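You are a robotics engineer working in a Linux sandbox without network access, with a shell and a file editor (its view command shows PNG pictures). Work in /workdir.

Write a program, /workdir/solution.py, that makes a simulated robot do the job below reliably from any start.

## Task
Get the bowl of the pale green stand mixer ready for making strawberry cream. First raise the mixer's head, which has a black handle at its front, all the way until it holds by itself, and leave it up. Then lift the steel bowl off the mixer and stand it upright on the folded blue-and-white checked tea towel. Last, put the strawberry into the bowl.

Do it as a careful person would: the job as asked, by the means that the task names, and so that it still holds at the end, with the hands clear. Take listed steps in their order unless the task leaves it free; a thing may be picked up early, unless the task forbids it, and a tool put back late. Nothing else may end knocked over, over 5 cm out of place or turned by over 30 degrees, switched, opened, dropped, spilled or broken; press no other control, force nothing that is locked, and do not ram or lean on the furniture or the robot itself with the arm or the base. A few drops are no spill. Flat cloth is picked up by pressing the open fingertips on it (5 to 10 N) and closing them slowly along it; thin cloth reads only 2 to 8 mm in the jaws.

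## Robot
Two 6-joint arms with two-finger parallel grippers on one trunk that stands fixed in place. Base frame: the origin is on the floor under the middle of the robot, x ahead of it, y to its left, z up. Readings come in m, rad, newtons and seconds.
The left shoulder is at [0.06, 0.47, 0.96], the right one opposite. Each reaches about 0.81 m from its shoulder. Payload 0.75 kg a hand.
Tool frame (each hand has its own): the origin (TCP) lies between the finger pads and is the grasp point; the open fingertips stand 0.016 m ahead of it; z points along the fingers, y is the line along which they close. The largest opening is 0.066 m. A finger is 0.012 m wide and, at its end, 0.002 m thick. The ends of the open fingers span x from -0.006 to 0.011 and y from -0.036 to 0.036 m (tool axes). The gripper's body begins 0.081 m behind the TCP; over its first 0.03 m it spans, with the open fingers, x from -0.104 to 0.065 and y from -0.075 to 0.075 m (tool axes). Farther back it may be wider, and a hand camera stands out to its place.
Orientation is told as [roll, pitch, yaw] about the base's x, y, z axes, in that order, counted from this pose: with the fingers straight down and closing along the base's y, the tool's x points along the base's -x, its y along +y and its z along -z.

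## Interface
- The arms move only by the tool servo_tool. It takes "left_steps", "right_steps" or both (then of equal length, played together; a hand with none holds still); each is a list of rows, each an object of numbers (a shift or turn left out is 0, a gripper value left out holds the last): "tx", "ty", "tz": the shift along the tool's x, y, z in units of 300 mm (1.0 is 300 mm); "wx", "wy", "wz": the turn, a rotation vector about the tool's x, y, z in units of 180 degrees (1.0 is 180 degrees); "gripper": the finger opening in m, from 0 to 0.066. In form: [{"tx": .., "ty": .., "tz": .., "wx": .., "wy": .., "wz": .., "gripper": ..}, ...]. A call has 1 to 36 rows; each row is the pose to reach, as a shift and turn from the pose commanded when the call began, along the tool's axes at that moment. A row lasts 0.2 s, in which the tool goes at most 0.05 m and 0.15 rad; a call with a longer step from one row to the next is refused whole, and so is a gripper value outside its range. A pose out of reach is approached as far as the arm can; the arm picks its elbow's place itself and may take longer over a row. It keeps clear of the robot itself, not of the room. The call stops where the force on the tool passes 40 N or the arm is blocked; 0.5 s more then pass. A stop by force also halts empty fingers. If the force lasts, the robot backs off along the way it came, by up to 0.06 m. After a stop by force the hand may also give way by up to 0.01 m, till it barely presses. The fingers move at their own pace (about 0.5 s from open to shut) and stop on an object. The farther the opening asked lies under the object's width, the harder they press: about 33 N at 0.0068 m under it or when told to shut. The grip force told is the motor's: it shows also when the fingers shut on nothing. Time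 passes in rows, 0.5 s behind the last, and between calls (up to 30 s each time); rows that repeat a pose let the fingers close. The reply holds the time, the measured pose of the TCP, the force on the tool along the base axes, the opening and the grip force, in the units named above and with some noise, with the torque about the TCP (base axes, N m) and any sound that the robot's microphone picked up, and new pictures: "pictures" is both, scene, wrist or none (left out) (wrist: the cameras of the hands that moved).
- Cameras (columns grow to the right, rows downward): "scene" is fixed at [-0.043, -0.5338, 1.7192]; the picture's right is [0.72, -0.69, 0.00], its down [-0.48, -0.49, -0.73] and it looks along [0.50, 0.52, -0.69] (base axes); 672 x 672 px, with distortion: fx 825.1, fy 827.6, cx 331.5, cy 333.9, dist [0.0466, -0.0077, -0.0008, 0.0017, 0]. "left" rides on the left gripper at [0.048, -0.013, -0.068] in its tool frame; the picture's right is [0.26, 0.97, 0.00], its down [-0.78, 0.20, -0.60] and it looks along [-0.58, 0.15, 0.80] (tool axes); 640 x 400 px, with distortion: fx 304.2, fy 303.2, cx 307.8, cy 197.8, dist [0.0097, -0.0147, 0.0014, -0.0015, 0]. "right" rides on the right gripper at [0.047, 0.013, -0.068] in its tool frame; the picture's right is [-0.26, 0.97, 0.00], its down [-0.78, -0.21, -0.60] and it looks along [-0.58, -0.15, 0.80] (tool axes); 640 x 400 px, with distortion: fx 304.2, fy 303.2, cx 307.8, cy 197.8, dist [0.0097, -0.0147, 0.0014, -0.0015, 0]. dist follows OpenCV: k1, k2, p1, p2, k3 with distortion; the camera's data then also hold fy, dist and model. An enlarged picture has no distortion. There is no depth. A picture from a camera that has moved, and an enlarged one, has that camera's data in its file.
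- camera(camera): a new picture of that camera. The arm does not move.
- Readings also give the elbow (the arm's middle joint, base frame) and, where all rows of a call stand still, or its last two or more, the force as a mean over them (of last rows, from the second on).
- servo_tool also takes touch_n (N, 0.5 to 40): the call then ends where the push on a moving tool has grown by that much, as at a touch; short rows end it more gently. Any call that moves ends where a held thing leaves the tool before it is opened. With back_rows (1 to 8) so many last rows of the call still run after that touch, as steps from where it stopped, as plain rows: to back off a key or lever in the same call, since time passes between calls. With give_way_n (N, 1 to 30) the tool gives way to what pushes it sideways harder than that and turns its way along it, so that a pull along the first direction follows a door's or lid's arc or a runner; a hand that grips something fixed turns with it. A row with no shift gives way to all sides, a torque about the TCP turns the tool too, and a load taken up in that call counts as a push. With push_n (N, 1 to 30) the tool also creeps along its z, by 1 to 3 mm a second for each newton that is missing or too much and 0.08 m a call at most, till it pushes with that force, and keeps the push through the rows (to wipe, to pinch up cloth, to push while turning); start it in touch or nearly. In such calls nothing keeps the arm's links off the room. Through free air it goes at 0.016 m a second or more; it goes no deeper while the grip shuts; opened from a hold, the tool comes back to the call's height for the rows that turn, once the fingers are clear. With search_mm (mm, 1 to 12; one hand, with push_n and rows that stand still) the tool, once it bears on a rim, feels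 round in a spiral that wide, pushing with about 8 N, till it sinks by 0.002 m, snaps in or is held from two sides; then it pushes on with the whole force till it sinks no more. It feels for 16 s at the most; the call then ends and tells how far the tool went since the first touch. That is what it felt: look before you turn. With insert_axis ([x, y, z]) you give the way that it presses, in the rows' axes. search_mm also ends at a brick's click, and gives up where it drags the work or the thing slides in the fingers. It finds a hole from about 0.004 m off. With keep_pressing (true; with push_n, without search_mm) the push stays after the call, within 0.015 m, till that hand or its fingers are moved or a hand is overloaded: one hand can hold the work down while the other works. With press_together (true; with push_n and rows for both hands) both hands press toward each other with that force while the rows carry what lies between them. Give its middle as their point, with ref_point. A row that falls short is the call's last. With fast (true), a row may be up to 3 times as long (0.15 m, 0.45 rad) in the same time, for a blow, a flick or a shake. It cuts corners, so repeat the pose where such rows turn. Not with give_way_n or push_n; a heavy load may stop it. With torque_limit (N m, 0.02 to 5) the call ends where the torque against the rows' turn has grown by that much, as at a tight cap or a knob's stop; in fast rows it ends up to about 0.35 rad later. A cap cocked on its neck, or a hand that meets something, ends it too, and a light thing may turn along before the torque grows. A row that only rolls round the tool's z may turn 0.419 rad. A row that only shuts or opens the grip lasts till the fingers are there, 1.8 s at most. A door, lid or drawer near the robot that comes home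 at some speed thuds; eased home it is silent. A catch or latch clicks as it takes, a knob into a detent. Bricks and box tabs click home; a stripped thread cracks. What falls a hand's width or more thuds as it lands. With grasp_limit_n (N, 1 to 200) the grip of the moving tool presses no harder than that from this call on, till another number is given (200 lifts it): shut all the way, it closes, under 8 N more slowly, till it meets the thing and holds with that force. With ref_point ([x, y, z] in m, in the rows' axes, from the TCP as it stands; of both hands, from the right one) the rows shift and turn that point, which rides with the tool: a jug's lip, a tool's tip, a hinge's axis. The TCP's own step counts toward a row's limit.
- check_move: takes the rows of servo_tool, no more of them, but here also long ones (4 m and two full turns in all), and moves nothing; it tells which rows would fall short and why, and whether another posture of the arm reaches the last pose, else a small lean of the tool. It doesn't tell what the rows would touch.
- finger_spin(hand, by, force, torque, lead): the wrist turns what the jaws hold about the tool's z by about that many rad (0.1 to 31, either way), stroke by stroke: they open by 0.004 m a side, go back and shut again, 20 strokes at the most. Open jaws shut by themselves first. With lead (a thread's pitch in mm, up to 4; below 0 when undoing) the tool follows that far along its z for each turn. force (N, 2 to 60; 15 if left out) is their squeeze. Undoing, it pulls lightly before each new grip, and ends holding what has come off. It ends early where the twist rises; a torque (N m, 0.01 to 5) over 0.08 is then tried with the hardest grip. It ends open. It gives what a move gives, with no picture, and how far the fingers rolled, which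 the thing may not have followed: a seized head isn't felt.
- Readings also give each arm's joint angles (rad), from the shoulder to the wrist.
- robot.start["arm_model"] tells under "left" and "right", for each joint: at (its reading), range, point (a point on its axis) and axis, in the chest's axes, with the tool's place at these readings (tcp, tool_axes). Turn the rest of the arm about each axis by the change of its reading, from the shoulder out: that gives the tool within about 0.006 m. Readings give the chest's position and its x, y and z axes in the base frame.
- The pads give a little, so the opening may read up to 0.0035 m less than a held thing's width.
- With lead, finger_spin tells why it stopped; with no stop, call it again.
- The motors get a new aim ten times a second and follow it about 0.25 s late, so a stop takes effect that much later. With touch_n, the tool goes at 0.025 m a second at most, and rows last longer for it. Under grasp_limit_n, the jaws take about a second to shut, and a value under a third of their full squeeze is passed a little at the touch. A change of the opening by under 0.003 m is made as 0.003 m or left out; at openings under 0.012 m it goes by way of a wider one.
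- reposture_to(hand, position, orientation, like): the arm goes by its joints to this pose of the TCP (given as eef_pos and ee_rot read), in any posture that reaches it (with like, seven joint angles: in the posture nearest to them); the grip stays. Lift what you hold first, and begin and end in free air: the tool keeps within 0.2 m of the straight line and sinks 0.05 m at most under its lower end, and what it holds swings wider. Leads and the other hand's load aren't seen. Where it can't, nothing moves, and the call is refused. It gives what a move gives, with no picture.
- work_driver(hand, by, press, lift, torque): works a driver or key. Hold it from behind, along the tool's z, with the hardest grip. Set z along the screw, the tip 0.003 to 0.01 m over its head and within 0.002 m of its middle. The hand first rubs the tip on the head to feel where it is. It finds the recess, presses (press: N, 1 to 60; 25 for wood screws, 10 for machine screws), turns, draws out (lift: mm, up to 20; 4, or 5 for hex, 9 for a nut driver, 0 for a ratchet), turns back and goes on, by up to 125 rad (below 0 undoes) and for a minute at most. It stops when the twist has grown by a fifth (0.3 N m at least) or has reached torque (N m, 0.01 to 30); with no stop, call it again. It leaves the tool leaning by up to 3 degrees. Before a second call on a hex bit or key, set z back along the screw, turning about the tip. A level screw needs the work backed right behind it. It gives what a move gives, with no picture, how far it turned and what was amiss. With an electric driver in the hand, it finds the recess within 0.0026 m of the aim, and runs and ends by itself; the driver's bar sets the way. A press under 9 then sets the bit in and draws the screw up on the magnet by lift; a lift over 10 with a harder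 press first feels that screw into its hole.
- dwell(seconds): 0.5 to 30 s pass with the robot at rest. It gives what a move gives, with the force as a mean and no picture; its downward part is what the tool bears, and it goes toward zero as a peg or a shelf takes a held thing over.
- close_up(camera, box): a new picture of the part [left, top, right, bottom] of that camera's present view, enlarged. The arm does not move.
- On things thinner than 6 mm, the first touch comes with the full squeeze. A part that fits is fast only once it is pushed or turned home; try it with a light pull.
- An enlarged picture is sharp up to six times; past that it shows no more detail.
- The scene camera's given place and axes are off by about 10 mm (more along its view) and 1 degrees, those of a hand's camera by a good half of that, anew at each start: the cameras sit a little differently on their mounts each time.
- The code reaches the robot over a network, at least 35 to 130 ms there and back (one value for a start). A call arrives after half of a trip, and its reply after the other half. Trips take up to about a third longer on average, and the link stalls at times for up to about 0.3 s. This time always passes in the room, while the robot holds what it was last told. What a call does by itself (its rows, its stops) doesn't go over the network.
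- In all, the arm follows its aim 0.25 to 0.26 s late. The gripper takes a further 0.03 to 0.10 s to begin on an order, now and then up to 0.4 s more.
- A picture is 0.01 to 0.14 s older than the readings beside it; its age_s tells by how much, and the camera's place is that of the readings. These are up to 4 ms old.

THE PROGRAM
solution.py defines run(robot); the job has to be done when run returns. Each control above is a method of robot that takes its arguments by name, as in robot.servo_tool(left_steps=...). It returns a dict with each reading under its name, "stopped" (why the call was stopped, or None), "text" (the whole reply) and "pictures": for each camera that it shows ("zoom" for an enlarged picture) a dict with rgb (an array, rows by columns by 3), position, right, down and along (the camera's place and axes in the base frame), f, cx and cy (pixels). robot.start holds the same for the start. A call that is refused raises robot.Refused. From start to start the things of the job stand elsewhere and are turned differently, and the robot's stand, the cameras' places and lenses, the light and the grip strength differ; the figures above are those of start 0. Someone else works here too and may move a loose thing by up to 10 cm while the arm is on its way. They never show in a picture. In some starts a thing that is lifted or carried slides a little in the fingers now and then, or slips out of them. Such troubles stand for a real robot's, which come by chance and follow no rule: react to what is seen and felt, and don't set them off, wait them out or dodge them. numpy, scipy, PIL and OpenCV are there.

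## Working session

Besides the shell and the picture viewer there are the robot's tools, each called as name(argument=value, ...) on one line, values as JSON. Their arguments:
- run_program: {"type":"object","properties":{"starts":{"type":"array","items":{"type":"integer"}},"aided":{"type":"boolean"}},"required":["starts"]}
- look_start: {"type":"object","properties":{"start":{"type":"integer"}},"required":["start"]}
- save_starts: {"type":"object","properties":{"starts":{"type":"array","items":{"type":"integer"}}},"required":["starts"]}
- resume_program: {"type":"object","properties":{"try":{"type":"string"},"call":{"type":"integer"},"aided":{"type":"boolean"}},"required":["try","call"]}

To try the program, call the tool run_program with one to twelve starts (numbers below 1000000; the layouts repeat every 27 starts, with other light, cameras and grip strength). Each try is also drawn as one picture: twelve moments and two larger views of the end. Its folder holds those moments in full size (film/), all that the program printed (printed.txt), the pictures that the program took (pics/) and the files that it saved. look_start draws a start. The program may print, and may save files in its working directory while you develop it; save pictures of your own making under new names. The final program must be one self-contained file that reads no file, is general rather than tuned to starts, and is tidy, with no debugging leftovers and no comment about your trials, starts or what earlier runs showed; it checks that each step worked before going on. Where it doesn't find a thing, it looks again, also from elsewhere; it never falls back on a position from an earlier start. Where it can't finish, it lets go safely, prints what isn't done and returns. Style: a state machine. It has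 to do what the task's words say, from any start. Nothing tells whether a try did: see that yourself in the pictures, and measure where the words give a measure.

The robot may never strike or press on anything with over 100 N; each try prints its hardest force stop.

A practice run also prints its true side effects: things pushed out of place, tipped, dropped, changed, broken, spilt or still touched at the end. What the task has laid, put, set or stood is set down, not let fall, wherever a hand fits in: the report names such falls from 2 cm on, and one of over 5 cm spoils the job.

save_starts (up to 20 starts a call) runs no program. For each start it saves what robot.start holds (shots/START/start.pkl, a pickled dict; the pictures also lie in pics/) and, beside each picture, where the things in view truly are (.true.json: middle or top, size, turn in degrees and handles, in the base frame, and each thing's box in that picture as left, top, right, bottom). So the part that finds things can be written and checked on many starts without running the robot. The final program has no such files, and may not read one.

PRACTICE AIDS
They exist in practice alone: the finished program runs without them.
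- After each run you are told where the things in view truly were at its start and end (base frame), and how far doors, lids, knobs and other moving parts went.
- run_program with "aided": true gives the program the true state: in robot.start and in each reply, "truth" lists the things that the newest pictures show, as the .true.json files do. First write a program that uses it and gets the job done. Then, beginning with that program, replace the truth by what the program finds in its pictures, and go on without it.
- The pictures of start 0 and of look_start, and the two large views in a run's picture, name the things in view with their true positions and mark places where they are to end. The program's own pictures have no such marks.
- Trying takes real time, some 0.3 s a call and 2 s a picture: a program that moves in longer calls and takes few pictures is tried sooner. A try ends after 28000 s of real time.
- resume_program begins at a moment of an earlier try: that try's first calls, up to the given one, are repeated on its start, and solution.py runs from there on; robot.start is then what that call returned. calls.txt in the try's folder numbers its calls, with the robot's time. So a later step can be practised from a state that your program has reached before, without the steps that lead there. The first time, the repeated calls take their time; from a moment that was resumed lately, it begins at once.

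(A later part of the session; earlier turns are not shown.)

```bash
cd /workdir/dev; cat d_arm.py e_world.py
```

```text
# ---------------------------------------------------------------- the arms

UPPER_ARM, FOREARM, HAND_LENGTH, ELBOW_OFFSET = 0.3059, 0.3, 0.2, 0.196
JOINT_LOW = np.array([-2.93, -1.7, 0.4, -2.93, -1.72, -2.93])
JOINT_HIGH = np.array([2.93, 1.12, 2.98, 2.93, 2.08, 2.93])
STRAIGHT_ELBOW, STRAIGHT_ELBOW_LADEN, STRAIGHT_ELBOW_SINKING = 1.1, 1.55, 0.9
SOFTNESS = np.array([1, 1, 1, 2, 2, 2])
MOST_SAG = np.array([0.02, 0.035, 0.025, 0.03, 0.03, 0.03])
BOWL_LOAD = np.array([0.03, 0.03, 0.018, 0.06, 0.06, 0.33])
LOAD_DOUBT = np.array([0.006, 0.012, 0.008, 0.015, 0.015, 0.015])
LOST_AIM, PAUSE_ROWS = 0.075, 1.5
LINK_RADIUS = 0.035
STAND_FRONT, STAND_TOP = 0.115, -0.11


class Trouble(Exception):
    """A step did not work out."""


def linkage(q):
    """Elbow, wrist and tool pose for six joint angles, counted from the shoulder."""
    swivel = about_z(q[0])
    forearm = swivel @ about_y(q[1] + q[2])
    elbow = swivel @ about_y(q[1] + ELBOW_OFFSET)[:, 2] * UPPER_ARM
    wrist = elbow + forearm[:, 2] * FOREARM
    axes = forearm @ about_z(q[3]) @ about_y(q[4]) @ about_z(q[5])
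    return elbow, wrist, pose(wrist + axes[:, 2] * HAND_LENGTH, axes)


def postures(tool):
    """The joint angles that put the tool at a pose counted from the shoulder."""
    wrist = tool[:3, 3] - tool[:3, 2] * HAND_LENGTH
    cosine = (wrist @ wrist - UPPER_ARM ** 2 - FOREARM ** 2) / (2 * UPPER_ARM * FOREARM)
    if abs(cosine) > 1:
        return []
    bend = np.arccos(cosine)
    lean = np.arctan2(norm(wrist[:2]), wrist[2]) - np.arctan2(FOREARM * np.sin(bend), UPPER_ARM + FOREARM * cosine)
    m = (about_z(azimuth(wrist)) @ about_y(lean + bend)).T @ tool[:3, :3]
    options = [np.array([azimuth(wrist), lean - ELBOW_OFFSET, bend + ELBOW_OFFSET, azimuth(s * m[:, 2]),
                         s * np.arccos(np.clip(m[2, 2], -1, 1)), np.arctan2(s * m[2, 1], -s * m[2, 0])])
               for s in (1, -1)]
    return [q for q in options if (q > JOINT_LOW).all() and (q < JOINT_HIGH).all()]


def nearest_posture(tool, q):
    return min(postures(tool), key=lambda option: np.abs(option - q).sum(), default=None)


def joint_steps(a, b, pitch):
    """Joint angles on the straight way from a to b, without a."""
    return list(np.linspace(a, b, int(np.abs(b - a).max() / pitch) + 2)[1:])


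def droop(q):
    """How far each motor's aim lies from its joint when the empty arm rests."""
    return np.array([0, 0.0126 - 0.07 * norm(linkage(q)[1][:2]), 0.003, 0, -0.006, 0])


def in_strokes(path, straight, hold_tip):
    """A path in which a nearly straight arm turns shoulder and elbow only both up or both down.

    Turning against each other, their friction would read as a collision. The wrist keeps the hand's
    orientation through the strokes, or with hold_tip its place.
    """
    def bent_to(q, pair):
        wrist, tool = linkage(np.r_[q[0], pair, q[3:]])[1], linkage(q)[2]
        axes = tool[:3, :3]
        if hold_tip:
            axes = turn(np.cross(axes[:, 2], unit(tool[:3, 3] - wrist))) @ axes
        posture = nearest_posture(pose(wrist + axes[:, 2] * HAND_LENGTH, axes), q)
        return posture if posture is not None and np.abs(posture - q).max() < 0.3 else np.r_[q[0], pair, q[3:]]

    fine = [q for a, b in zip(path, path[1:]) for q in joint_steps(a, b, 0.015)]
    result, last = [path[0]], path[0]
    for k, q in enumerate(fine, 1):
        if q[2] > straight:
            result.append(q)
        elif k == len(fine) or (np.abs(q - last) > [0.06, 0.03, 0.05, 0.15, 0.15, 0.15]).any():
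            pair = result[-1][1:3]
            rising, sinking = (q[1:3] - pair).min() < -0.007, (q[1:3] - pair).max() > 0.007
            if rising:
                pair = np.minimum(q[1:3], pair - 0.005)
                result.append(bent_to((last + q) / 2 if sinking else q, pair))
            if sinking or not rising:
                result.append(bent_to(q, np.maximum(q[1:3], pair + 0.005) if sinking else pair))
        else:
            continue
        last = q
    return result


class Arm:
    """One arm. Joint angles are the true ones and poses lie in the mixer's frame, as far as both are known."""

    def __init__(self, robot, side, estimate):
        self.robot, self.side, self.estimate = robot, side, estimate
        self.shoulder = np.add(robot.start["chest position"], robot.start["arm_model"][side]["point"][1])
        self.signs = np.array([-1, 1, 1, -1, 1, -1]) if side == "left" else np.ones(6)
        self.read(robot.start)
        self.rest = self.reading.copy()
        self.mount = inv(pose(self.shoulder) @ linkage(self.reading)[2]) @ camera_pose(robot.start["pictures"][side])
        self.calibrated = self.oriented = False
        self.aim = self.reading + droop(self.reading)
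        self.sag, self.load, self.burden, self.overloaded = np.zeros(6), np.zeros(6), None, False
        self.straight, self.least_opening = STRAIGHT_ELBOW, 0.0

    def read(self, reply):
        self.reading = np.delete(reply[self.side + "_joint angles"], 2) * self.signs
        self.opening, self.force = reply[self.side + "_width"], np.array(reply[self.side + "_wrist_force"])

    @property
    def joints(self):
        return self.reading + self.estimate[self.side]

    @property
    def holding(self):
        return self.least_opening > 0

    @property
    def parked(self):
        return self.rest + self.estimate[self.side]

    @property
    def root(self):
        return self.estimate.base @ pose(self.shoulder)

    @property
    def tool(self):
        return self.tool_at(self.joints)

    def tool_at(self, q):
        return self.root @ linkage(q)[2]

    def parts(self, q):
        """The tool pose and the centre line of the links."""
        elbow, wrist, tool = linkage(q)
        line = np.vstack([np.linspace(0.5 * elbow, elbow, 4), np.linspace(elbow, wrist, 8)[1:]])
        return self.root @ tool, placed(self.root, line)

    def silhouettes(self):
        """Point sets whose hulls cover the arm."""
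        tool, line = self.parts(self.joints)
        box = lattice(*[(-LINK_RADIUS, LINK_RADIUS)] * 3, 1)
        return [np.vstack([line[a] + box, line[b] + box]) for a, b in ((0, 3), (3, -1))] + [
            placed(tool, HAND_BODY), placed(tool, fingers(self.opening).reshape(-1, 3))]

    def off_stand(self, points):
        """How far points keep from the platform that carries the arms."""
        x, _, z = placed(inv(self.root), points).T
        return np.maximum(x - STAND_FRONT, z - STAND_TOP).min()

    def postures(self, tool):
        return postures(inv(self.root) @ tool)

    def trace(self, tools, q):
        """Joint angles for a run of nearby poses, going on from q; None if the arm cannot follow them."""
        path = []
        for tool in tools:
            nearest = nearest_posture(inv(self.root) @ tool, q)
            if nearest is None or np.abs(nearest - q).max() > 0.9:
                return None
            path.append(nearest)
            q = nearest
        return path

    def call(self, control, **arguments):
        try:
            reply = control(**arguments)
        except self.robot.Refused as refusal:
            raise Trouble(f"the {self.side} arm refused a move ({refusal})")
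        self.read(reply)
        if reply["stopped"]:
            self.aim = self.reading.copy()
        if self.opening < self.least_opening:
            self.least_opening = 0.0
            raise Trouble(f"the {self.side} hand lost its hold")
        return reply

    def command(self, rows, **options):
        return self.call(self.robot.servo_tool, **{self.side + "_steps": rows}, **options)

    def skip_to(self, aim):
        """Goes to a nearby aim by the joints, which also leads through a straight wrist."""
        self.aim, tool = aim, pose(self.shoulder) @ linkage(aim)[2]
        self.call(self.robot.reposture_to, hand=self.side, position=tool[:3, 3].tolist(),
                  orientation=Rotation.from_matrix(tool[:3, :3] * [-1, 1, -1]).as_euler("xyz").tolist(),
                  like=np.insert(aim * self.signs, 2, 0.0).tolist())

    def renew_aim(self):
        """In free air: starts afresh from the joints if the motors' aim cannot be where it is reckoned to be."""
        if np.abs(self.aim - self.reading - droop(self.reading)).max() > LOST_AIM:
            self.sag = np.zeros(6)
            self.skip_to(self.resting_aim(self.reading))

    def resting_aim(self, q):
        return q + droop(q) + self.sag + self.load

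    def dead_band(self, q):
        """How much more or less a motor has to be asked for before its joint slides."""
        shoulder = 0.004 + 0.034 * norm(linkage(q)[1][:2]) + 0.2 * min(abs(self.load[1]), 0.04)
        return np.array([0.003, shoulder, 0.008, 0.003, 0.005, 0.003])

    def aims_for(self, path):
        """Motor aims for a path of readings, each joint led through its dead band, and each joint's last way.

        An aim is repeated where the arm should pause: at the end of a stroke, and at the very end.
        """
        turning_point, band = self.reading, self.dead_band(self.reading)
        slack = np.clip(self.aim - self.resting_aim(self.reading), -band, band)
        way, aims = np.zeros(6), [self.aim]
        for last, goal in zip(path, path[1:]):
            for q in joint_steps(last, goal, 0.02):
                moving = (np.abs(q - turning_point) > 0.0025) | ((q - turning_point) * way > 0)
                way, before = np.where(moving, np.sign(q - turning_point), way), way
                turning_point = np.where(moving, q, turning_point)
                if q[2] < self.straight and moving[1] != moving[2]:
                    way[1:3] = way[1] if moving[1] else way[2]
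                if q[2] < self.straight and way[1] * before[1] < 0:
                    aims.append(aims[-1])
                aim = self.resting_aim(q) + np.where(way == 0, slack, self.dead_band(q) * way)
                aims += joint_steps(aims[-1], aim, 0.005)
        return aims + aims[-1:], way

    def follow(self, aims, pace, floor=None):
        """Plays motor aims as rows of servo_tool; False if the move was stopped or fell short.

        With a floor it goes row by row, and counts the last aim as reached once the hand has sunk that low.
        """
        tools = [linkage(aim)[2] for aim in aims]
        steps = np.array([np.r_[norm(gap(a, b).reshape(2, 3), axis=1) / [0.036, 0.11], np.abs(q - p) / 0.14].max()
                          for a, b, p, q in zip(tools, tools[1:], aims, aims[1:])])
        paces = [min(pace, 0.4) if aim[2] < self.straight else pace for aim in aims[1:]]
        length = np.cumsum(np.r_[0, np.where(steps < 1e-7, PAUSE_ROWS, steps / paces)])
        marks = np.searchsorted(length, np.linspace(0, length[-1], int(length[-1]) + 2)[1:])
        origin, count = tools[0], 36 if floor is None else 1
        for first in range(0, len(marks), count):
            part = marks[first:first + count]
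            rows = [gap(pose(), inv(origin) @ tools[mark]) / np.repeat([0.3, np.pi], 3) for mark in part]
            self.aim, origin = aims[part[-1]], tools[part[-1]]
            reply = self.command([dict(zip(("tx", "ty", "tz", "wx", "wy", "wz"), row.tolist())) for row in rows])
            if reply["stopped"]:
                return False
            if "would meet" in reply["text"]:
                self.aim = self.resting_aim(self.reading)
                raise Trouble(f"the {self.side} arm came too near the robot itself")
            if "out of reach" in reply["text"]:
                reached = linkage(self.resting_aim(self.reading))[2]
                done = first + np.argmin([norm(gap(reached, tools[mark])) for mark in part])
                self.skip_to(aims[marks[min(done + 3, len(marks) - 1)]])
                return False
            if floor is not None and self.tool[2, 3] < floor:
                self.aim = aims[-1]
                break
        return True

    def play(self, path, pace=1.0, loaded=False, hold_tip=False, floor=None):
        """Moves through a list of joint angles and notes the sag, or the load; False if the move was stopped."""
        readings = [self.reading] + [q - self.estimate[self.side] for q in path]
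        if self.burden is not None:
            usual = self.usual_load()
            self.overloaded |= self.load[1] < usual[1] - 1.5 * LOAD_DOUBT[1]
            self.load = np.clip(self.load, usual - LOAD_DOUBT, usual + LOAD_DOUBT)
        if self.overloaded:  # The elbow takes over what the shoulder cannot raise.
            readings = [q + max(self.reading[1] - q[1], 0) * np.array([0, 1, -1, 0, 0, 0]) for q in readings]
        aims, way = self.aims_for(in_strokes(readings, self.straight, hold_tip))
        if not self.follow(aims, pace, floor):
            return False
        lead, band = self.aim - self.resting_aim(self.reading), self.dead_band(self.reading)
        if np.abs(lead).max() > 0.15:
            other = nearest_posture(linkage(self.aim)[2], self.reading)
            self.aim = self.aim if other is None else other
            return True
        surplus = lead - np.where(way == 0, np.clip(lead, -band, band), band * way)
        if loaded or self.burden is not None:
            self.load = self.load + surplus
        else:
            self.sag = np.clip(self.sag + surplus, -MOST_SAG, MOST_SAG)
        return True

    def rates(self, direction, point=(0, 0, 0)):
        """How fast each joint carries a point of the hand in a direction."""
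        return np.array([(placed(self.tool_at(self.joints + d), point) - placed(self.tool, point)) @ direction
                         for d in np.eye(6) * 1e-4]) * 1e4

    def usual_load(self):
        return BOWL_LOAD * self.rates(UP, self.burden)

    def take_up(self, burden):
        """Bears the bowl's weight, which hangs at that point of the tool frame."""
        self.burden, self.straight = burden, STRAIGHT_ELBOW_LADEN
        self.load = self.usual_load()

    def put_down(self):
        self.burden, self.load, self.overloaded = None, np.zeros(6), False

    def direct_load(self, direction, most):
        """Turns the lead that bears a load into one that presses in that direction only, and no longer than most."""
        rates = self.rates(direction)
        length = min(rates @ self.load, most - rates @ (self.sag + droop(self.reading)))
        self.load = SOFTNESS * rates * length / (rates @ (SOFTNESS * rates))

    @property
    def stretching_force(self):
        """The part of the force reading that points away from the shoulder."""
        return self.force @ unit(linkage(self.reading)[1])

    def unload(self):
        """Stops bearing on what the hand holds."""
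        if self.load.any():
            self.put_down()
            self.follow(list(np.linspace(self.aim, self.resting_aim(self.reading), 12)), 0.4)

    def open(self, opening=OPEN):
        self.least_opening = 0.0
        self.command([{"gripper": opening}] * 3)

    def grasp(self, least, most, force=200):
        """Shuts the fingers; True if they stop between these openings. From then on a slip is noticed."""
        self.command([{"gripper": 0.0}] * (3 if force > 10 else 9), grasp_limit_n=force)
        held = least < self.opening < most
        self.least_opening = least * held
        return held


# ---------------------------------------------------------------- what is known


class Estimate:
    """A Kalman filter for the mixer's place and for how far the joint readings and the cameras are off."""

    JOINTS = [0.025] * 3 + [0.045] * 3
    HAND_CAMERA = [0.0055] * 3 + [0.007] * 3
    SPREADS = {"left": JOINTS, "right": JOINTS, "left camera": HAND_CAMERA, "right camera": HAND_CAMERA,
               "scene camera": [0.009, 0.009, 0.012] + [0.012] * 3, "mixer": [0.02] * 3 + [0, 0, 0.07]}

    def __init__(self):
        self.slices = {name: slice(6 * k, 6 * k + 6) for k, name in enumerate(self.SPREADS)}
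        self.x = np.zeros(6 * len(self.slices))
        self.cover = np.diag(np.ravel(list(self.SPREADS.values())) ** 2)
        self.guess_mixer(pose())

    def __getitem__(self, name):
        return self.x[self.slices[name]]

    def guess_mixer(self, mixer):
        self.mixer, self.base = mixer, inv(mixer)

    def loosen(self, name, share):
        part = self.slices[name]
        self.cover[part, part] += np.diag(np.multiply(self.SPREADS[name], share) ** 2)

    def with_error(self, name, camera):
        return camera @ nudged(pose(), self[name + " camera"])

    def varied(self, change):
        other = copy.copy(self)
        other.x = self.x + change
        other.base = inv(nudged(self.mixer, other["mixer"]))
        return other

    def fit(self, view, camera, outlines, noise):
        """Fits outlines to a view whose pose is camera(estimate); gives the fit and the estimate after it."""
        start = camera(self)
        slope = np.column_stack([gap(start, camera(self.varied(d))) for d in np.eye(len(self.x)) * 1e-4]) * 1e4
        before = slope @ self.cover @ slope.T + np.diag(np.repeat(noise, 3) ** 2)
        spread = np.linalg.cholesky(before)
        fit = Fit(view.seen_from(start), outlines, spread, start[:3, 3])
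        after = spread @ inv(fit.knowledge + np.eye(6)) @ spread.T
        gain = self.cover @ slope.T @ inv(before)
        result = self.varied(gain @ fit.x)
        result.cover = self.cover - gain @ (before - after) @ gain.T
        return fit, result

    def correct(self, miss, doubt):
        """Takes in that the number miss(estimate) is zero, to within doubt."""
        slope = np.array([miss(self.varied(d)) - miss(self) for d in np.eye(len(self.x)) * 1e-4]) * 1e4
        gain = self.cover @ slope / (slope @ self.cover @ slope + doubt ** 2)
        self.adopt(self.varied(-gain * miss(self)))
        self.cover = self.cover - np.outer(gain, slope @ self.cover)

    def adopt(self, other):
        self.__dict__.update(other.__dict__)


class World:
    """Where the things are, in the mixer's frame."""

    def __init__(self):
        self.column, self.foot = Solid(COLUMN), Solid(FOOT)
        self.set_head(0.0)
        self.set_bowl(pose(SEAT))
        self.towel = self.berry = None

    def set_head(self, angle):
        self.angle, self.head_pose = angle, pose(axes=about_y(-angle))
        rod = np.vstack([HANDLE + d * HANDLE_RADIUS for d in np.vstack([np.eye(3), -np.eye(3)])])
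        self.head, self.hub, self.beater, self.handle = (
            Solid(placed(self.head_pose, points)) for points in (HEAD, HUB, BEATER, rod))

    @property
    def head_front(self):
        return placed(self.head_pose, [0.25, 0, 0])

    def set_bowl(self, rim):
        self.bowl, self.bowl_hull = rim, Solid(placed(rim, BOWL))

    def with_bowl(self, rim):
        other = copy.copy(self)
        other.set_bowl(rim)
        return other

    def in_bowl(self, point):
        return norm(point[:2] - self.bowl[:2, 3]) < 0.75 * BOWL_RADIUS and point[2] > self.bowl[2, 3] - BOWL_DEPTH

    def level_under(self, middle, radius):
        """The height of the highest thing, bowl and berry aside, under a disc."""
        points = middle * FLAT + ring(radius, TABLE + 0.018, 16)
        if self.foot.distance(points).min() < 0:
            return SEAT_TOP if norm((middle - SEAT) * FLAT) < SEAT_RADIUS + radius else FOOT_TOP
        return TABLE + TOWEL_HEIGHT * (self.towel is not None and self.off_towel(points).min() < TOWEL_SIDE / 2)

    def off_towel(self, points):
        """How far each point lies from the towel's middle, along its sides."""
        return np.abs(placed(inv(self.towel), points)[..., :2]).max(-1)

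    def in_sight(self, eye, points, but=None):
        solids = [s for s in (self.head, self.hub, self.column, self.foot, self.bowl_hull) if s is not but]
        return ~np.any([solid.hides(eye, points, -0.003) for solid in solids], 0)

    def outlines(self, *names):
        """A function that gives the named things' visible outlines for a view."""
        def for_view(view):
            eye, result = view.eye, {}
            for name in names:
                if name == "head":
                    cue, rows = "green", self.head.outline(eye, 0.006)
                elif name == "handle":
                    cue, rows = "dark", tube_outline(placed(self.head_pose, HANDLE), HANDLE_RADIUS, eye, 0.005)
                elif name == "foot":
                    cue, rows = "blue", self.foot.outline(eye, 0.025)
                elif name == "towel":
                    cue, rows = "blue", Solid(placed(self.towel, TOWEL)).outline(eye, 0.008)
                else:
                    cue, rows = "any", circle_outline(self.bowl, BOWL_RADIUS)
                result[name] = cue, rows[self.in_sight(eye, rows[:, 0])]
            return result
        return for_view

    def clearance(self, points, bowl=True, handle=True, berry=True, foot=True, table=True):
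        """How far each point is from the nearest thing, but for those named as False."""
        solids = [self.head, self.hub, self.beater, self.column] + [self.handle] * handle + [self.foot] * foot
        distances = [solid.distance(points) for solid in solids] + [points[:, 2] - TABLE] * table
        if bowl:
            local = placed(inv(self.bowl), points)
            section = np.column_stack([norm(local[:, :2], axis=1), local[:, 2]])[:, None] - BOWL_WALL[:-1]
            pieces = np.diff(BOWL_WALL, axis=0)
            share = np.clip((section * pieces).sum(2) / (pieces * pieces).sum(1), 0, 1)
            distances.append(norm(section - share[..., None] * pieces, axis=2).min(1))
            distances.append(norm(points[:, None] - placed(self.bowl, BOWL_HANDLE), axis=2).min(1) - 0.006)
        if berry and self.berry is not None:
            distances.append(norm(points - self.berry, axis=1) - BERRY_RADIUS)
        return np.min(distances, 0)


# ---------------------------------------------------------------- finding things


def first_found(results):
    return next((result for result in results if result is not None), None)


def blobs(mask, least):
    """The pixels of each patch of a mask that has at least that many, the largest first."""
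    count, labels, stats, _ = cv2.connectedComponentsWithStats(mask.astype(np.uint8))
    order = [k for k in 1 + np.argsort(-stats[1:, 4]) if stats[k, 4] >= least]
    return [np.argwhere(labels == k)[:, ::-1] for k in order[:8]]


def mixer_guesses(view, world):
    """Likely poses of the shut mixer, in the frame of the view's camera."""
    green = cv2.GaussianBlur(view.maps["green"], (0, 0), 2)
    level = (np.median(green) + 2 * np.percentile(green, 98.5)) / 3
    hinge_height = USUAL_TABLE_HEIGHT - TABLE
    outlines = world.outlines("head", "handle", "rim", "foot")
    shifts = lattice((-0.15, 0.15), (-0.08, 0.08), (0, 0), 0.01)
    guesses = []
    for pixels in blobs(green > level, 1200)[:2]:
        middle = view.at_height([pixels.mean(0)], hinge_height + 0.07)[0] * FLAT + UP * hinge_height
        blur = round(0.006 * view.focal[0] / norm(middle - view.eye)) + 1
        for yaw in np.arange(0, 360, 10) * DEG:
            mixer = pose(middle - 0.12 * heading(yaw), about_z(yaw))
            local = view.seen_from(inv(mixer) @ view.camera)
            score = np.zeros(len(shifts))
            for cue, rows in outlines(local).values():
                if len(rows):
                    spots = local.project(rows[:, :1] + shifts).swapaxes(1, 2)
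                    score += local.edge_score(cue, spots, local.normals(rows), blur) - 0.3 * len(rows)
            guesses.append((score.max(), mixer @ pose(shifts[score.argmax()])))
    guesses = [mixer for _, mixer in sorted(guesses, key=lambda guess: -guess[0])]
    return guesses[:4] + [mixer for mixer in guesses[4:] if mixer[:3, 0] @ guesses[0][:3, 0] < 0][:2]


def find_towel(view, world):
    """The towel's pose, or None. A square is matched to the checks in a plan view of the table."""
    cell, span = 0.004, 0.8
    grid = lattice((-span, span), (-span, span), (TABLE + 0.012, TABLE + 0.012), cell + 1e-9)
    side = round(np.sqrt(len(grid)))
    u, v = view.project(grid).astype(np.float32).T.reshape(2, side, side)
    blue, dark = (cv2.remap(view.maps[name], u, v, cv2.INTER_LINEAR) for name in ("blue", "dark"))
    seen = view.shows(grid, 1)
    seen[seen] = world.in_sight(view.eye, grid[seen])
    seen, uncovered = seen.reshape(side, side), view.shows(grid).reshape(side, side)
    texture = cv2.blur(np.abs(blue - cv2.blur(blue, (7, 7))), (5, 5))
    checks = seen & (cv2.dilate(blue * seen, np.ones((5, 5))) > 0.25) & (texture > 0.1) & (cv2.blur(dark, (5, 5)) < -1.9)
    votes = np.where(checks, 1, -1.0 * (seen & uncovered)).astype(np.float32)
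    area = (TOWEL_SIDE / cell) ** 2
    best = (0.25 * area, None)
    offsets = lattice((-0.12, 0.12), (-0.12, 0.12), (0, 0), cell + 1e-9)
    for yaw in np.arange(0, 90, 7.5) * DEG:
        square = np.abs(offsets @ about_z(yaw)).max(1) < TOWEL_SIDE / 2
        score = cv2.filter2D(votes, -1, square.reshape(round(np.sqrt(len(square))), -1).astype(np.float32))
        if score.max() > best[0]:
            best = (score.max(), pose(grid[score.argmax()] * FLAT + UP * TABLE, about_z(yaw)))
    if best[1] is None:
        return None
    if world.towel is not None:
        if votes.ravel()[world.off_towel(grid) < TOWEL_SIDE / 2].sum() > best[0] - 0.12 * area:
            return world.towel
    trial = copy.copy(world)
    trial.towel = best[1]
    spread = np.diag([0.008, 0.008, 0, 0, 0, 0.08])[:, [0, 1, 5]]
    fit = Fit(view, trial.outlines("towel"), spread, trial.towel[:3, 3])
    if fit.holds("towel", 20, 0.4):
        return fit.carry(trial.towel)
    return trial.towel if best[0] > 0.7 * area else None


def find_head(view, world):
    """The head's angle, or None."""
    options = []
    for angle in np.arange(0, 55, 10) * DEG:
        trial = copy.copy(world)
        trial.set_head(angle)
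        fit = Fit(view, trial.outlines("head", "handle"), np.diag([0.002, 0.002, 0.002, 0.01, 0.06, 0.01]), np.zeros(3))
        if fit.holds("head", 25, 0.5):
            options.append((fit.found["head"] / (fit.tried["head"] + 20), angle + fit.x[4]))
    return max(options)[1] if options else None


def fit_bowl(view, world, guesses, spreads, pivot, least=28):
    """The bowl's pose near one of some guesses, off by about these shifts and turns about a point of it; or None."""
    fits = [Fit(view, world.with_bowl(guess).outlines("rim"), np.diag(spreads), placed(guess, pivot))
            for guess in guesses]
    fit, guess = max(zip(fits, guesses), key=lambda option: option[0].found["rim"])
    return fit.carry(guess) if fit.holds("rim", least, 0.7) else None


def find_bowl(view, world):
    """The bowl's pose, about where it was last known or on the towel: upright, on its side or leaning; or None."""
    yaw = about_z(azimuth(world.bowl[:3, 0]))
    feet = [foot * FLAT + UP * world.level_under(foot, 0.03) for foot in (placed(world.bowl, BOWL_FOOT), world.towel[:3, 3])]
    upright = [pose(foot - BOWL_FOOT, yaw) for foot in feet]

    def standing(shift, tilt, least):
        spreads = [shift, shift, shift / 6, tilt, tilt, 0.001]
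        return first_found(fit_bowl(view, world, [guess], spreads, BOWL_FOOT, least) for guess in upright)

    def resting(rim, axis):
        """The bowl on its side on the table, its rim above a point and its axis toward a direction."""
        axes = turn(TIPPED * unit(np.cross(UP, axis))) @ yaw
        return pose(rim * FLAT + UP * (TABLE + TOWEL_HEIGHT / 2 - (BOWL @ axes[2]).min()), axes)

    def finds():
        yield standing(0.012, 0.024, 28)
        yield standing(0.04, 0.08, 28)
        guesses = [resting(foot + way, way) for foot in feet for way in ring(0.12, 0, 8)]
        bowl = fit_bowl(view, world, guesses, [0.04, 0.04, 0.01, 0.1, 0.1, 0.2], BOWL_MIDDLE, 55)
        if bowl is not None:
            yield fit_bowl(view, world, [resting(bowl[:3, 3], bowl[:3, 2])], [0.015] * 3 + [0.05] * 3, np.zeros(3), 60)
        yield standing(0.04, 0.25, 45)

    return first_found(finds())


def find_bowl_and_towel(view, world):
    """The bowl's pose and that of the towel, which lies as before unless it is seen elsewhere; or None."""
    bowl = find_bowl(view, world)
    if bowl is None:
        return None
    towel = find_towel(view, world.with_bowl(bowl))
    return bowl, world.towel if towel is None else towel


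def berry_sightings(view):
    """For each round red patch: the ray to its middle and its distance, were it the strawberry."""
    sightings = []
    for pixels in blobs(view.maps["red"] > 0.75, 30):
        rays = view.rays(cv2.convexHull(pixels.astype(np.int32))[:, 0])
        ray = unit(rays.mean(0))
        across = tool_axes(ray, view.camera[:3, 0])
        flat = (rays @ across)[:, :2].astype(np.float32) * 1000
        (x, y), radius = cv2.minEnclosingCircle(flat)
        area = cv2.contourArea(flat)
        if area > 1.3 * radius ** 2:
            sightings.append((unit(across @ [x, y, 1000]), 1000 * np.sqrt(BERRY_AREA / area)))
    return sightings


def find_berry(view, world):
    """The middle of the strawberry, lying in the bowl or on whatever else is there; or None."""
    for ray, distance in berry_sightings(view):
        def at_level(level):
            return view.eye + ray * (level + 0.5 * BERRY_HEIGHT - view.eye[2]) / min(ray[2], -1e-3)

        at_rim, on_floor = (at_level(world.bowl[2, 3] - depth) for depth in (0.5 * BERRY_HEIGHT, BOWL_DEPTH))
        if norm(at_rim[:2] - world.bowl[:2, 3]) < BOWL_RADIUS:
            if world.in_bowl(on_floor):
                return on_floor
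            continue
        for level in (TABLE, TABLE + TOWEL_HEIGHT, FOOT_TOP, SEAT_TOP):
            berry = at_level(level)
            if abs(world.level_under(berry, 0.0) - level) < 0.001 and 0.75 < distance / norm(berry - view.eye) < 1.4:
                return berry
    return None
```

```bash
cd /workdir/dev; cat f_plan.py
```

```text
# ---------------------------------------------------------------- planning

FULL_STRETCH = 0.595
LEVER = 0.06
BOWL_LIFT, BERRY_GRIP_RISE, BERRY_DROP = 0.025, 0.005, 0.01
FINGER_SPLAY, WALL_SLOPE = 5.5 * DEG, 3 * DEG
JOINT_COST = np.array([2, 2, 1.5, 0.7, 0.7, 0.4])


def between(a, b, pitch=0.012):
    """Poses on the straight way from a to b, without a."""
    step = gap(a, b)
    count = int(max(norm(step[:3]), 0.2 * norm(step[3:])) / pitch) + 1
    return [nudged(a, step * (k + 1) / count) for k in range(count)]


def along(tools, pitch=0.012):
    return [tools[0]] + [tool for a, b in zip(tools, tools[1:]) for tool in between(a, b, pitch)]


def backed(tool, distance):
    return shifted(tool, -distance * tool[:3, 2])


def overreach(arm, tool):
    """How far a pose lies beyond the arm's reach; negative within it."""
    return norm(backed(tool, HAND_LENGTH)[:3, 3] - arm.root[:3, 3]) - FULL_STRETCH


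def within_reach(arm, tool):
    outward = unit(backed(tool, HAND_LENGTH)[:3, 3] - arm.root[:3, 3])
    return shifted(tool, -max(overreach(arm, tool), 0) * outward)


def travel(a, b):
    return np.abs(a - b) @ JOINT_COST


def cheapest(options):
    """The option whose first item is least, or None."""
    return min(options, key=lambda option: option[0], default=None)


def by_cost(options):
    return sorted(options, key=lambda option: option[0])


def leaning(bearing, tilt):
    """The hand pointing down, tilted toward a bearing, and closing level."""
    return tool_axes(heading(bearing) * np.sin(tilt) - UP * np.cos(tilt), heading(bearing + np.pi / 2))


def room_in_bowl(points):
    """How far points, given in the bowl's frame, lie inside its wall or above its rim."""
    radius, z = norm(points[..., :2], axis=-1), points[..., 2]
    walls = [((radius - r) * dz - (z - height) * dr) / np.hypot(dr, dz)
             for (r, height), (dr, dz) in zip(BOWL_WALL, np.diff(BOWL_WALL, axis=0))]
    return np.where(z < 0, np.min(walls, 0), np.hypot(np.maximum(BOWL_RADIUS - radius, 0), z))


def way_up(tool):
    """The way on which a hand leaves the strawberry's place, on the table or in the bowl."""
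    higher = shifted(tool, 0.05 * UP)
    return [tool, higher, backed(higher, 0.1)]


def raising_direction(point):
    return unit(np.cross(point, [0, 1, 0]))


class HandleGrip:
    """A hold on the head's handle: on its bar from the front, or on its corner from the side."""

    opening = 0.024

    def __init__(self, arm, side, first, last, flip):
        self.arm, self.side, self.first, self.last, self.flip = arm, side, first, last, flip
        bar, corner = (0.311, 0.008 * np.sign(arm.root[1, 3]), 0.056), (0.299, 0.029 * side, 0.056)
        self.point = self.home = np.array(corner if side else bar)

    def go_on_from(self, angle):
        """Counts from where the hand is now, but does not let a hold on the corner creep off it."""
        self.point = about_y(angle) @ self.arm.tool[:3, 3]
        if self.side:
            self.point = self.home + np.clip(self.point - self.home, [-0.003, -0.003, -1], [0.003, 0.003, 1])

    def tool(self, angle, lever=0.0):
        """The hand's pose at that angle of the head; lever tips its fingers toward the way the handle goes."""
        head = about_y(-angle)
        point = head @ self.point
        slant = self.first + (self.last - self.first) * angle / HEAD_TRAVEL
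        if self.side:
            axes = head @ tool_axes([-np.sin(slant), -self.side * np.cos(slant), 0], self.flip * UP)
        else:
            pointing = unit((point - self.arm.root[:3, 3]) * FLAT) * np.cos(slant) + UP * np.sin(slant)
            axes = tool_axes(pointing, self.flip * np.cross(pointing, [0, 1, 0]))
        return pose(point, turn(lever * np.cross(axes[:, 2], raising_direction(point))) @ axes)

    def arc(self, start, end, lever=0.0):
        angles = np.linspace(start, end, int(abs(end - start) / (2.5 * DEG)) + 2)
        return [within_reach(self.arm, self.tool(angle, lever)) for angle in angles]

    def way_out(self, world):
        self.point = about_y(world.angle) @ self.arm.tool[:3, 3]
        tool = self.tool(world.angle)
        return [tool, backed(tool, 0.04), shifted(backed(tool, 0.09), 0.02 * UP)]


class RimGrip:
    """A pinch on the bowl's wall at a bearing, the hand tilted along the rim and its inner finger a chord of the wall."""

    opening = 0.036
    DEPTH, CHORD = 0.048, 0.009

    def __init__(self, arm, bearing, tilt, flip):
        self.arm, self.bearing, self.tilt, self.flip = arm, bearing, tilt, flip
        self.lean = 0.0
        self.in_bowl = self.approach(0.0, 0.27 * abs(tilt) - 4 * DEG)

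    def approach(self, back, lean):
        """A pose in the bowl's frame on the way to the pinch: drawn back and leaning outward."""
        radial = heading(self.bearing)
        tangent = np.cross(UP, radial)
        upward = UP * np.cos(WALL_SLOPE + lean) + radial * np.sin(WALL_SLOPE + lean)
        normal = np.cross(tangent, upward)
        on_wall = upward * np.cos(self.tilt) + tangent * np.sin(self.tilt)
        pointing = -on_wall * np.cos(FINGER_SPLAY) - normal * np.sin(FINGER_SPLAY)
        crossing = (BOWL_RADIUS - 0.002) * radial + tangent * self.CHORD * np.sin(self.tilt)
        tip = crossing - on_wall * (self.DEPTH - back)
        return pose(tip - 0.016 * pointing, tool_axes(pointing, self.flip * normal))

    def tool(self, bowl):
        """The hand's pose that holds the bowl so; it leans outward by as much as the bowl sags in the pinch."""
        return bowl @ self.in_bowl

    def bowl(self):
        """Where the held bowl is."""
        return self.arm.tool @ inv(self.in_bowl)

    def way_in(self, bowl):
        return [bowl @ self.approach(self.DEPTH + above, share * self.lean)
                for above, share in ((0.07, 1), (0.02, 1), (-0.015, 0.5), (-self.DEPTH, 0))]

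    def way_out(self, world):
        return self.way_in(self.arm.tool @ inv(self.approach(0.0, 0.0)))[::-1]


class BerryGrip:
    """A light hold on the strawberry, the pose in which it is to be put down and a posture above that."""

    opening = 0.046

    def __init__(self, arm, axes, goal, above):
        self.arm, self.axes, self.goal, self.above = arm, axes, goal, above

    def tool(self, berry):
        return pose(berry + UP * BERRY_GRIP_RISE, self.axes)

    def way_out(self, world):
        return way_up(self.arm.tool)


class Planner:
    def __init__(self, world, arms):
        self.world, self.arms = world, arms
        self.chance = np.random.default_rng(0)

    def hand_room(self, tool, opening=OPEN, world=None, **touching):
        """The hand's least distance from the things; the fingers may touch what is named as False."""
        world = world or self.world
        tips = placed(tool, fingers(opening).reshape(-1, 3))
        return min(world.clearance(placed(tool, HAND_BODY)).min(), world.clearance(tips, **touching).min())

    def room(self, arm, q, opening=OPEN, world=None, **touching):
        """The same for the whole arm, which also keeps off the parked other arm and the robot's stand."""
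        tool, line = arm.parts(q)
        other = next(a for a in self.arms.values() if a is not arm)
        other_tool, other_line = other.parts(other.parked)
        mine = np.vstack([line, placed(tool, HAND_BODY[::7]), tool[:3, 3]])
        theirs = np.vstack([other_line, placed(other_tool, HAND_BODY[::7]), other_tool[:3, 3]])
        apart = norm(mine[:, None] - theirs, axis=2).min() - 2 * LINK_RADIUS
        off_stand = min(arm.off_stand(line[4:]) - 0.02, arm.off_stand(placed(tool, HAND_BODY)))
        links = (world or self.world).clearance(line).min() - LINK_RADIUS
        return min(self.hand_room(tool, opening, world, **touching), links, apart, off_stand)

    def route(self, arm, goal, margin=0.04):
        """Joint angles that lead to the goal through free air, or None."""
        start = arm.joints
        ends = [(q, self.room(arm, q, arm.opening)) for q in (start, goal)]

        def free(a, b):
            steps = np.linspace(a, b, int(travel(a, b) / 0.12) + 3)[1:-1]
            for q in self.chance.permutation(steps):
                needed = min(margin, *[room - 0.004 + 0.03 * travel(q, end) for end, room in ends])
                if self.room(arm, q, arm.opening) < needed:
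                    return False
            return True

        if free(start, goal):
            return [goal]
        stray = np.array([0.3, 0.35, 0.35, 0.4, 0.5, 0.4])
        ways = [[start + (goal - start) * share + self.chance.normal(size=6) * stray * self.chance.uniform(0.2, 1.5)
                 for share in shares] for shares in [(0.5,), (0.2,), (0.8,), (0.1, 0.9), (0, 1)] * 150]
        ways = [way + [goal] for way in ways if (np.array(way) > JOINT_LOW).all() and (np.array(way) < JOINT_HIGH).all()]
        for way in sorted(ways, key=lambda way: sum(map(travel, [start] + way, way))):
            if all(self.room(arm, q, arm.opening) > margin for q in way[:-1]) and all(map(free, [start] + way, way)):
                return way
        return None

    def viewpoints(self, arm, target, distance, margin):
        """Joint angles from which the hand's camera has the target between the fingers, the nearest first."""
        ray = unit([0, -0.25, 1])
        sight = tool_axes(ray, np.array([0.0, 1, 0]))
        options = []
        slopes = (70, 85) if self.world.bowl_hull.distance(target) < -0.01 else (35, 50, 65, 80)
        for bearing, slope, roll in itertools.product(range(0, 360, 20), slopes, range(0, 360, 30)):
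            outward = heading(bearing * DEG) * np.cos(slope * DEG) + UP * np.sin(slope * DEG)
            axes = tool_axes(-outward, heading(bearing * DEG + np.pi / 2)) @ about_z(roll * DEG) @ sight.T
            options += arm.postures(pose(target + distance * outward, axes) @ inv(arm.mount))
        for q in sorted(options, key=lambda q: travel(q, arm.joints) + 3 * max(0.4 - abs(q[4]), 0)):
            if self.room(arm, q) > margin:
                yield q

    def handle_grip(self):
        """The best hold for raising the head from where it is, with the posture to start from."""
        worlds = [copy.copy(self.world) for _ in range(4)]
        for world, angle in zip(worlds, np.linspace(self.world.angle, HEAD_TRAVEL, 4)):
            world.set_head(angle)
        styles = [(0, first, last) for first in (-30, -15, 0) for last in range(-30, 25, 5) if last >= first]
        styles += [(side, slant, slant) for side in (1, -1) for slant in (0, 5, 10, 15, 20)]
        best = (-np.inf, None, None)
        for arm, (side, first, last), flip in itertools.product(self.arms.values(), styles, (1, -1)):
            grip = HandleGrip(arm, side, first * DEG, last * DEG, flip)
            tools = [grip.tool(world.angle) for world in worlds]
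            beyond = max(overreach(arm, tool) for tool in tools)
            if beyond > 0.035 or (not side and max(abs(tool[1, 2]) for tool in tools) > 0.6):
                continue
            room = min(self.hand_room(tools[0], 0.04, handle=False),
                       *[self.hand_room(tool, 0.02, world, handle=False) for tool, world in zip(tools, worlds)])
            for q in arm.postures(backed(tools[0], 0.09)):
                path = arm.trace(tools[:1] + grip.arc(self.world.angle, HEAD_TRAVEL), q)
                if path is not None:
                    score = (min(room, 0.012) - 0.15 * max(beyond + 0.08, 0) - 0.004 * abs(side)
                             - 0.0005 * (travel(arm.joints, q) + sum(map(travel, path, path[1:]))))
                    best = max(best, (score, grip, q), key=lambda option: option[0])
        if best[1] is None:
            raise Trouble("no hand reaches the head's handle")
        return best[1:]

    def bowl_ways(self, goal):
        """Ways for the bowl from where it is to above a goal: straight, and round the mixer's column and beater."""
        ends = (self.world.bowl, goal)
        level = max(self.world.level_under(bowl[:3, 3], 0.075) for bowl in along(ends, 0.03))
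        first, last = (pose(bowl[:3, 3] * FLAT + UP * (level + BOWL_HEIGHT + BOWL_LIFT), bowl[:3, :3]) for bowl in ends)
        for corners in ((), ((0.2, 0.8),), ((-0.2, 0.05), (-0.2, 0.5), (0.3, 0.9))):
            yield along([first] + [nudged(first, gap(first, last) * [x, y, 0, y, y, y]) for x, y in corners] + [last], 0.03)

    def bowl_goals(self, grip, turns):
        """For each turn of the bowl, how badly a grip stands it on the towel, and where."""
        spot = self.world.towel[:3, 3] + UP * (TOWEL_HEIGHT + BOWL_HEIGHT)
        for yaw in turns * DEG:
            goal = pose(spot, about_z(azimuth(self.world.bowl[:3, 0]) + yaw))
            tool = grip.tool(goal)
            beyond = overreach(grip.arm, tool)
            short = max(beyond + 0.015, 0)
            yield (short + 0.15 * max(beyond + 0.07, 0) + 0.004 * abs(yaw),
                   shifted(goal, short * unit((grip.arm.root[:3, 3] - tool[:3, 3]) * FLAT)))

    def carrying(self, grip, goal, q):
        """The best way to carry the bowl to a goal from a posture at its rim, after its cost; or None."""
        emptied, body = self.world.with_bowl(shifted(goal, UP)), np.vstack([BOWL[:60], BOWL_HANDLE])
        best = (np.inf, None)
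        for way in self.bowl_ways(goal):
            room = emptied.clearance(np.vstack([placed(bowl, body) for bowl in way]), foot=False, table=False).min()
            path = room > 0.005 and grip.arm.trace([within_reach(grip.arm, grip.tool(bowl)) for bowl in way + [goal]], q)
            if path:
                room = min(room, *[self.room(grip.arm, posture, 0.01, emptied) for posture in path])
                shoulder_rise = q[1] - min(posture[1] for posture in path)
                cost = (max(0.022 - room, 0) + 0.1 * (room < 0.005) + 0.1 * shoulder_rise
                        + 0.001 * sum(map(travel, [q] + path, path)))
                best = cheapest([best, (cost, way)])
        return best

    def rim_entry(self, grip):
        """Sets the lean with which the hand best gets to its pinch; gives the room on that way."""
        options = []
        for grip.lean in np.array([0, 15, 30]) * DEG:
            way = along(grip.way_in(self.world.bowl), 0.025)
            room = min(self.hand_room(tool, grip.opening, bowl=False) for tool in way)
            options.append((min(room, 0.015) - 0.006 * grip.lean, room, grip.lean))
        _, room, grip.lean = max(options)
        return room

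    def rim_grip(self):
        """The best pinch for taking the bowl to the towel: the grip, the posture to start from and the bowl's goal."""
        bowl, options = self.world.bowl, []
        for arm, bearing, tilt, flip in itertools.product(self.arms.values(), range(0, 360, 15), range(-50, 51, 10), (1, -1)):
            grip = RimGrip(arm, bearing * DEG, tilt * DEG, flip)
            tool = bowl @ grip.approach(0.0, 0.0)
            beyond = overreach(arm, tool)
            if abs(bearing - 90) > 35 + 40 * norm(bowl[:2, 2]) and beyond < -0.012 and arm.postures(tool):
                room = self.hand_room(tool, grip.opening, bowl=False)
                strain = 0.6 * max(beyond + 0.09, 0) + 0.015 * grip.tilt ** 2 + max(0.015 - room, 0)
                options += [(strain + cost, grip, goal) for cost, goal in self.bowl_goals(grip, np.arange(-90, 91, 15)) if room > 0.005]
        best, entries = (np.inf, None, None, None), {}
        for cost, grip, goal in by_cost(options)[:1500]:
            if cost + 0.008 > best[0]:
                break
            if grip not in entries:
                entries[grip] = self.rim_entry(grip)
            way = grip.way_in(bowl)
            for q in grip.arm.postures(way[0]) if entries[grip] > 0.005 else ():
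                path = grip.arm.trace(way, q)
                if path is not None and self.room(grip.arm, q) > 0.015:
                    total = (cost + max(0.012 - entries[grip], 0) + 0.001 * travel(grip.arm.joints, q)
                             + self.carrying(grip, goal, path[-1])[0])
                    best = cheapest([best, (total, grip, q, goal)])
        if best[1] is None:
            raise Trouble("no hand can take the bowl to the towel")
        return best[1:]

    def berry_picks(self, arm, berry):
        """Poses of the hand that hold the strawberry at a place on the table: each one's cost, and a posture before it."""
        tips = fingers(OPEN).reshape(-1, 3)
        for bearing, tilt in itertools.product(np.arange(0, 360, 15) * DEG, np.array([0, 15, 30, 40, 50]) * DEG):
            for roll in (0, np.pi) if tilt else (0,):
                tool = pose(berry + UP * BERRY_GRIP_RISE, leaning(bearing, tilt) @ about_z(roll))
                way = [backed(tool, 0.1), backed(tool, 0.05)] + way_up(tool)[:2]
                beyond = max(overreach(arm, place) for place in way)
                if beyond > -0.005:
                    continue
                points = np.vstack([placed(place, np.vstack([HAND_BODY, tips])) for place in way])
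                room = min(self.world.clearance(np.maximum(points, [-9, -9, TABLE + 0.012]), berry=False, table=False).min(),
                           2 * (placed(tool, HAND_BODY)[:, 2].min() - TABLE), arm.off_stand(points) - 0.01)
                for q in arm.postures(way[0]) if room > 0.008 else ():
                    if arm.trace(way, q) is not None and self.room(arm, q) > 0.015:
                        yield (0.3 * max(beyond + 0.09, 0) + 0.015 * tilt ** 2 + max(0.035 - room, 0)
                               + 0.002 * travel(arm.joints, q) + 0.02 * max(0.3 - abs(q[4]), 0)), tool, q

    def berry_drops(self, arm):
        """Poses that hold the strawberry just over the bowl's floor: each one's cost, and a posture above it."""
        shifts = lattice((-0.048, 0.048), (-0.048, 0.048), (0, 0), 0.008)
        height = BERRY_HEIGHT / 2 + BERRY_GRIP_RISE + BERRY_DROP - BOWL_DEPTH
        shifts = shifts[norm(shifts, axis=1) < 0.049] + UP * height
        tips = fingers(BerryGrip.opening).reshape(-1, 3)

        def room_at(axes, places):
            body, fingertips = (room_in_bowl(part @ axes.T + places[:, None]).min(1) for part in (FINE_HAND_BODY, tips))
            return np.minimum(body, fingertips + 0.008)

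        outward = azimuth(self.world.bowl[:3, 3] - arm.root[:3, 3])
        leans = [(0, 0)] + list(itertools.product(range(-60, 61, 30), (10, 17, 24, 31, 38)))
        for (bearing, tilt), roll in itertools.product(np.array(leans) * DEG, np.arange(0, 360, 30) * DEG):
            axes = leaning(outward + bearing, tilt) @ about_z(roll)
            shift = shifts[(np.minimum(room_at(axes, shifts), 0.02) - 0.03 * norm(shifts[:, :2], axis=1)).argmax()]
            room = room_at(axes, np.array([place[:3, 3] for place in along(way_up(pose(shift, axes)), 0.02)])).min()
            way = way_up(pose(self.world.bowl[:3, 3] + shift, axes))[::-1]
            beyond = max(overreach(arm, place) for place in way)
            for q in arm.postures(way[0]) if beyond < -0.005 and room > 0.005 else ():
                if arm.trace(along(way, 0.04), q) is not None and self.room(arm, q, 0.03) > 0.02:
                    strain = 0.1 * max(beyond + 0.07, 0) + 0.02 * max(0.3 - abs(q[4]), 0)
                    yield strain + 2 * (0.02 - min(room, 0.02)), way[-1], q

    def berry_relays(self, arm, other):
        """Like berry_drops, for free places on the table, toward the towel, where the other hand can take over."""
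        berry = self.world.berry
        for share, corner in itertools.product(np.arange(0.2, 0.9, 0.15), placed(self.world.towel, TOWEL[::2])):
            spot = berry + share * (corner - berry) * FLAT
            if self.world.level_under(spot, 0.045) == TABLE:
                onward = cheapest(self.berry_picks(other, spot))
                for cost, tool, q in self.berry_picks(arm, spot) if onward else ():
                    yield 0.1 + cost + onward[0], shifted(tool, UP * 0.003), q

    def berry_grip(self):
        """The best hold on the strawberry, bound for the bowl or for the other hand, and the posture to start from."""
        picks = {arm: list(self.berry_picks(arm, self.world.berry)) for arm in self.arms.values()}
        drops = {arm: list(self.berry_drops(arm)) for arm in self.arms.values()}
        options = []
        for arm, other in itertools.permutations(self.arms.values()):
            pairs = itertools.product(picks[arm], drops[arm])
            if picks[arm] and drops[other] and not (drops[arm] or picks[other]):
                pairs = ((pick, relay) for relay in self.berry_relays(arm, other) for pick in picks[arm]
                         if np.allclose(pick[1][:3, :3], relay[1][:3, :3]))
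            options += [(pick_cost + drop_cost + 0.002 * travel(q, above), arm, tool, q, goal, above)
                        for (pick_cost, tool, q), (drop_cost, goal, above) in pairs]
        if not options:
            raise Trouble("no hand can take the strawberry to the bowl")
        _, arm, tool, q, goal, above = cheapest(options)
        return BerryGrip(arm, tool[:3, :3], goal, above), q
```

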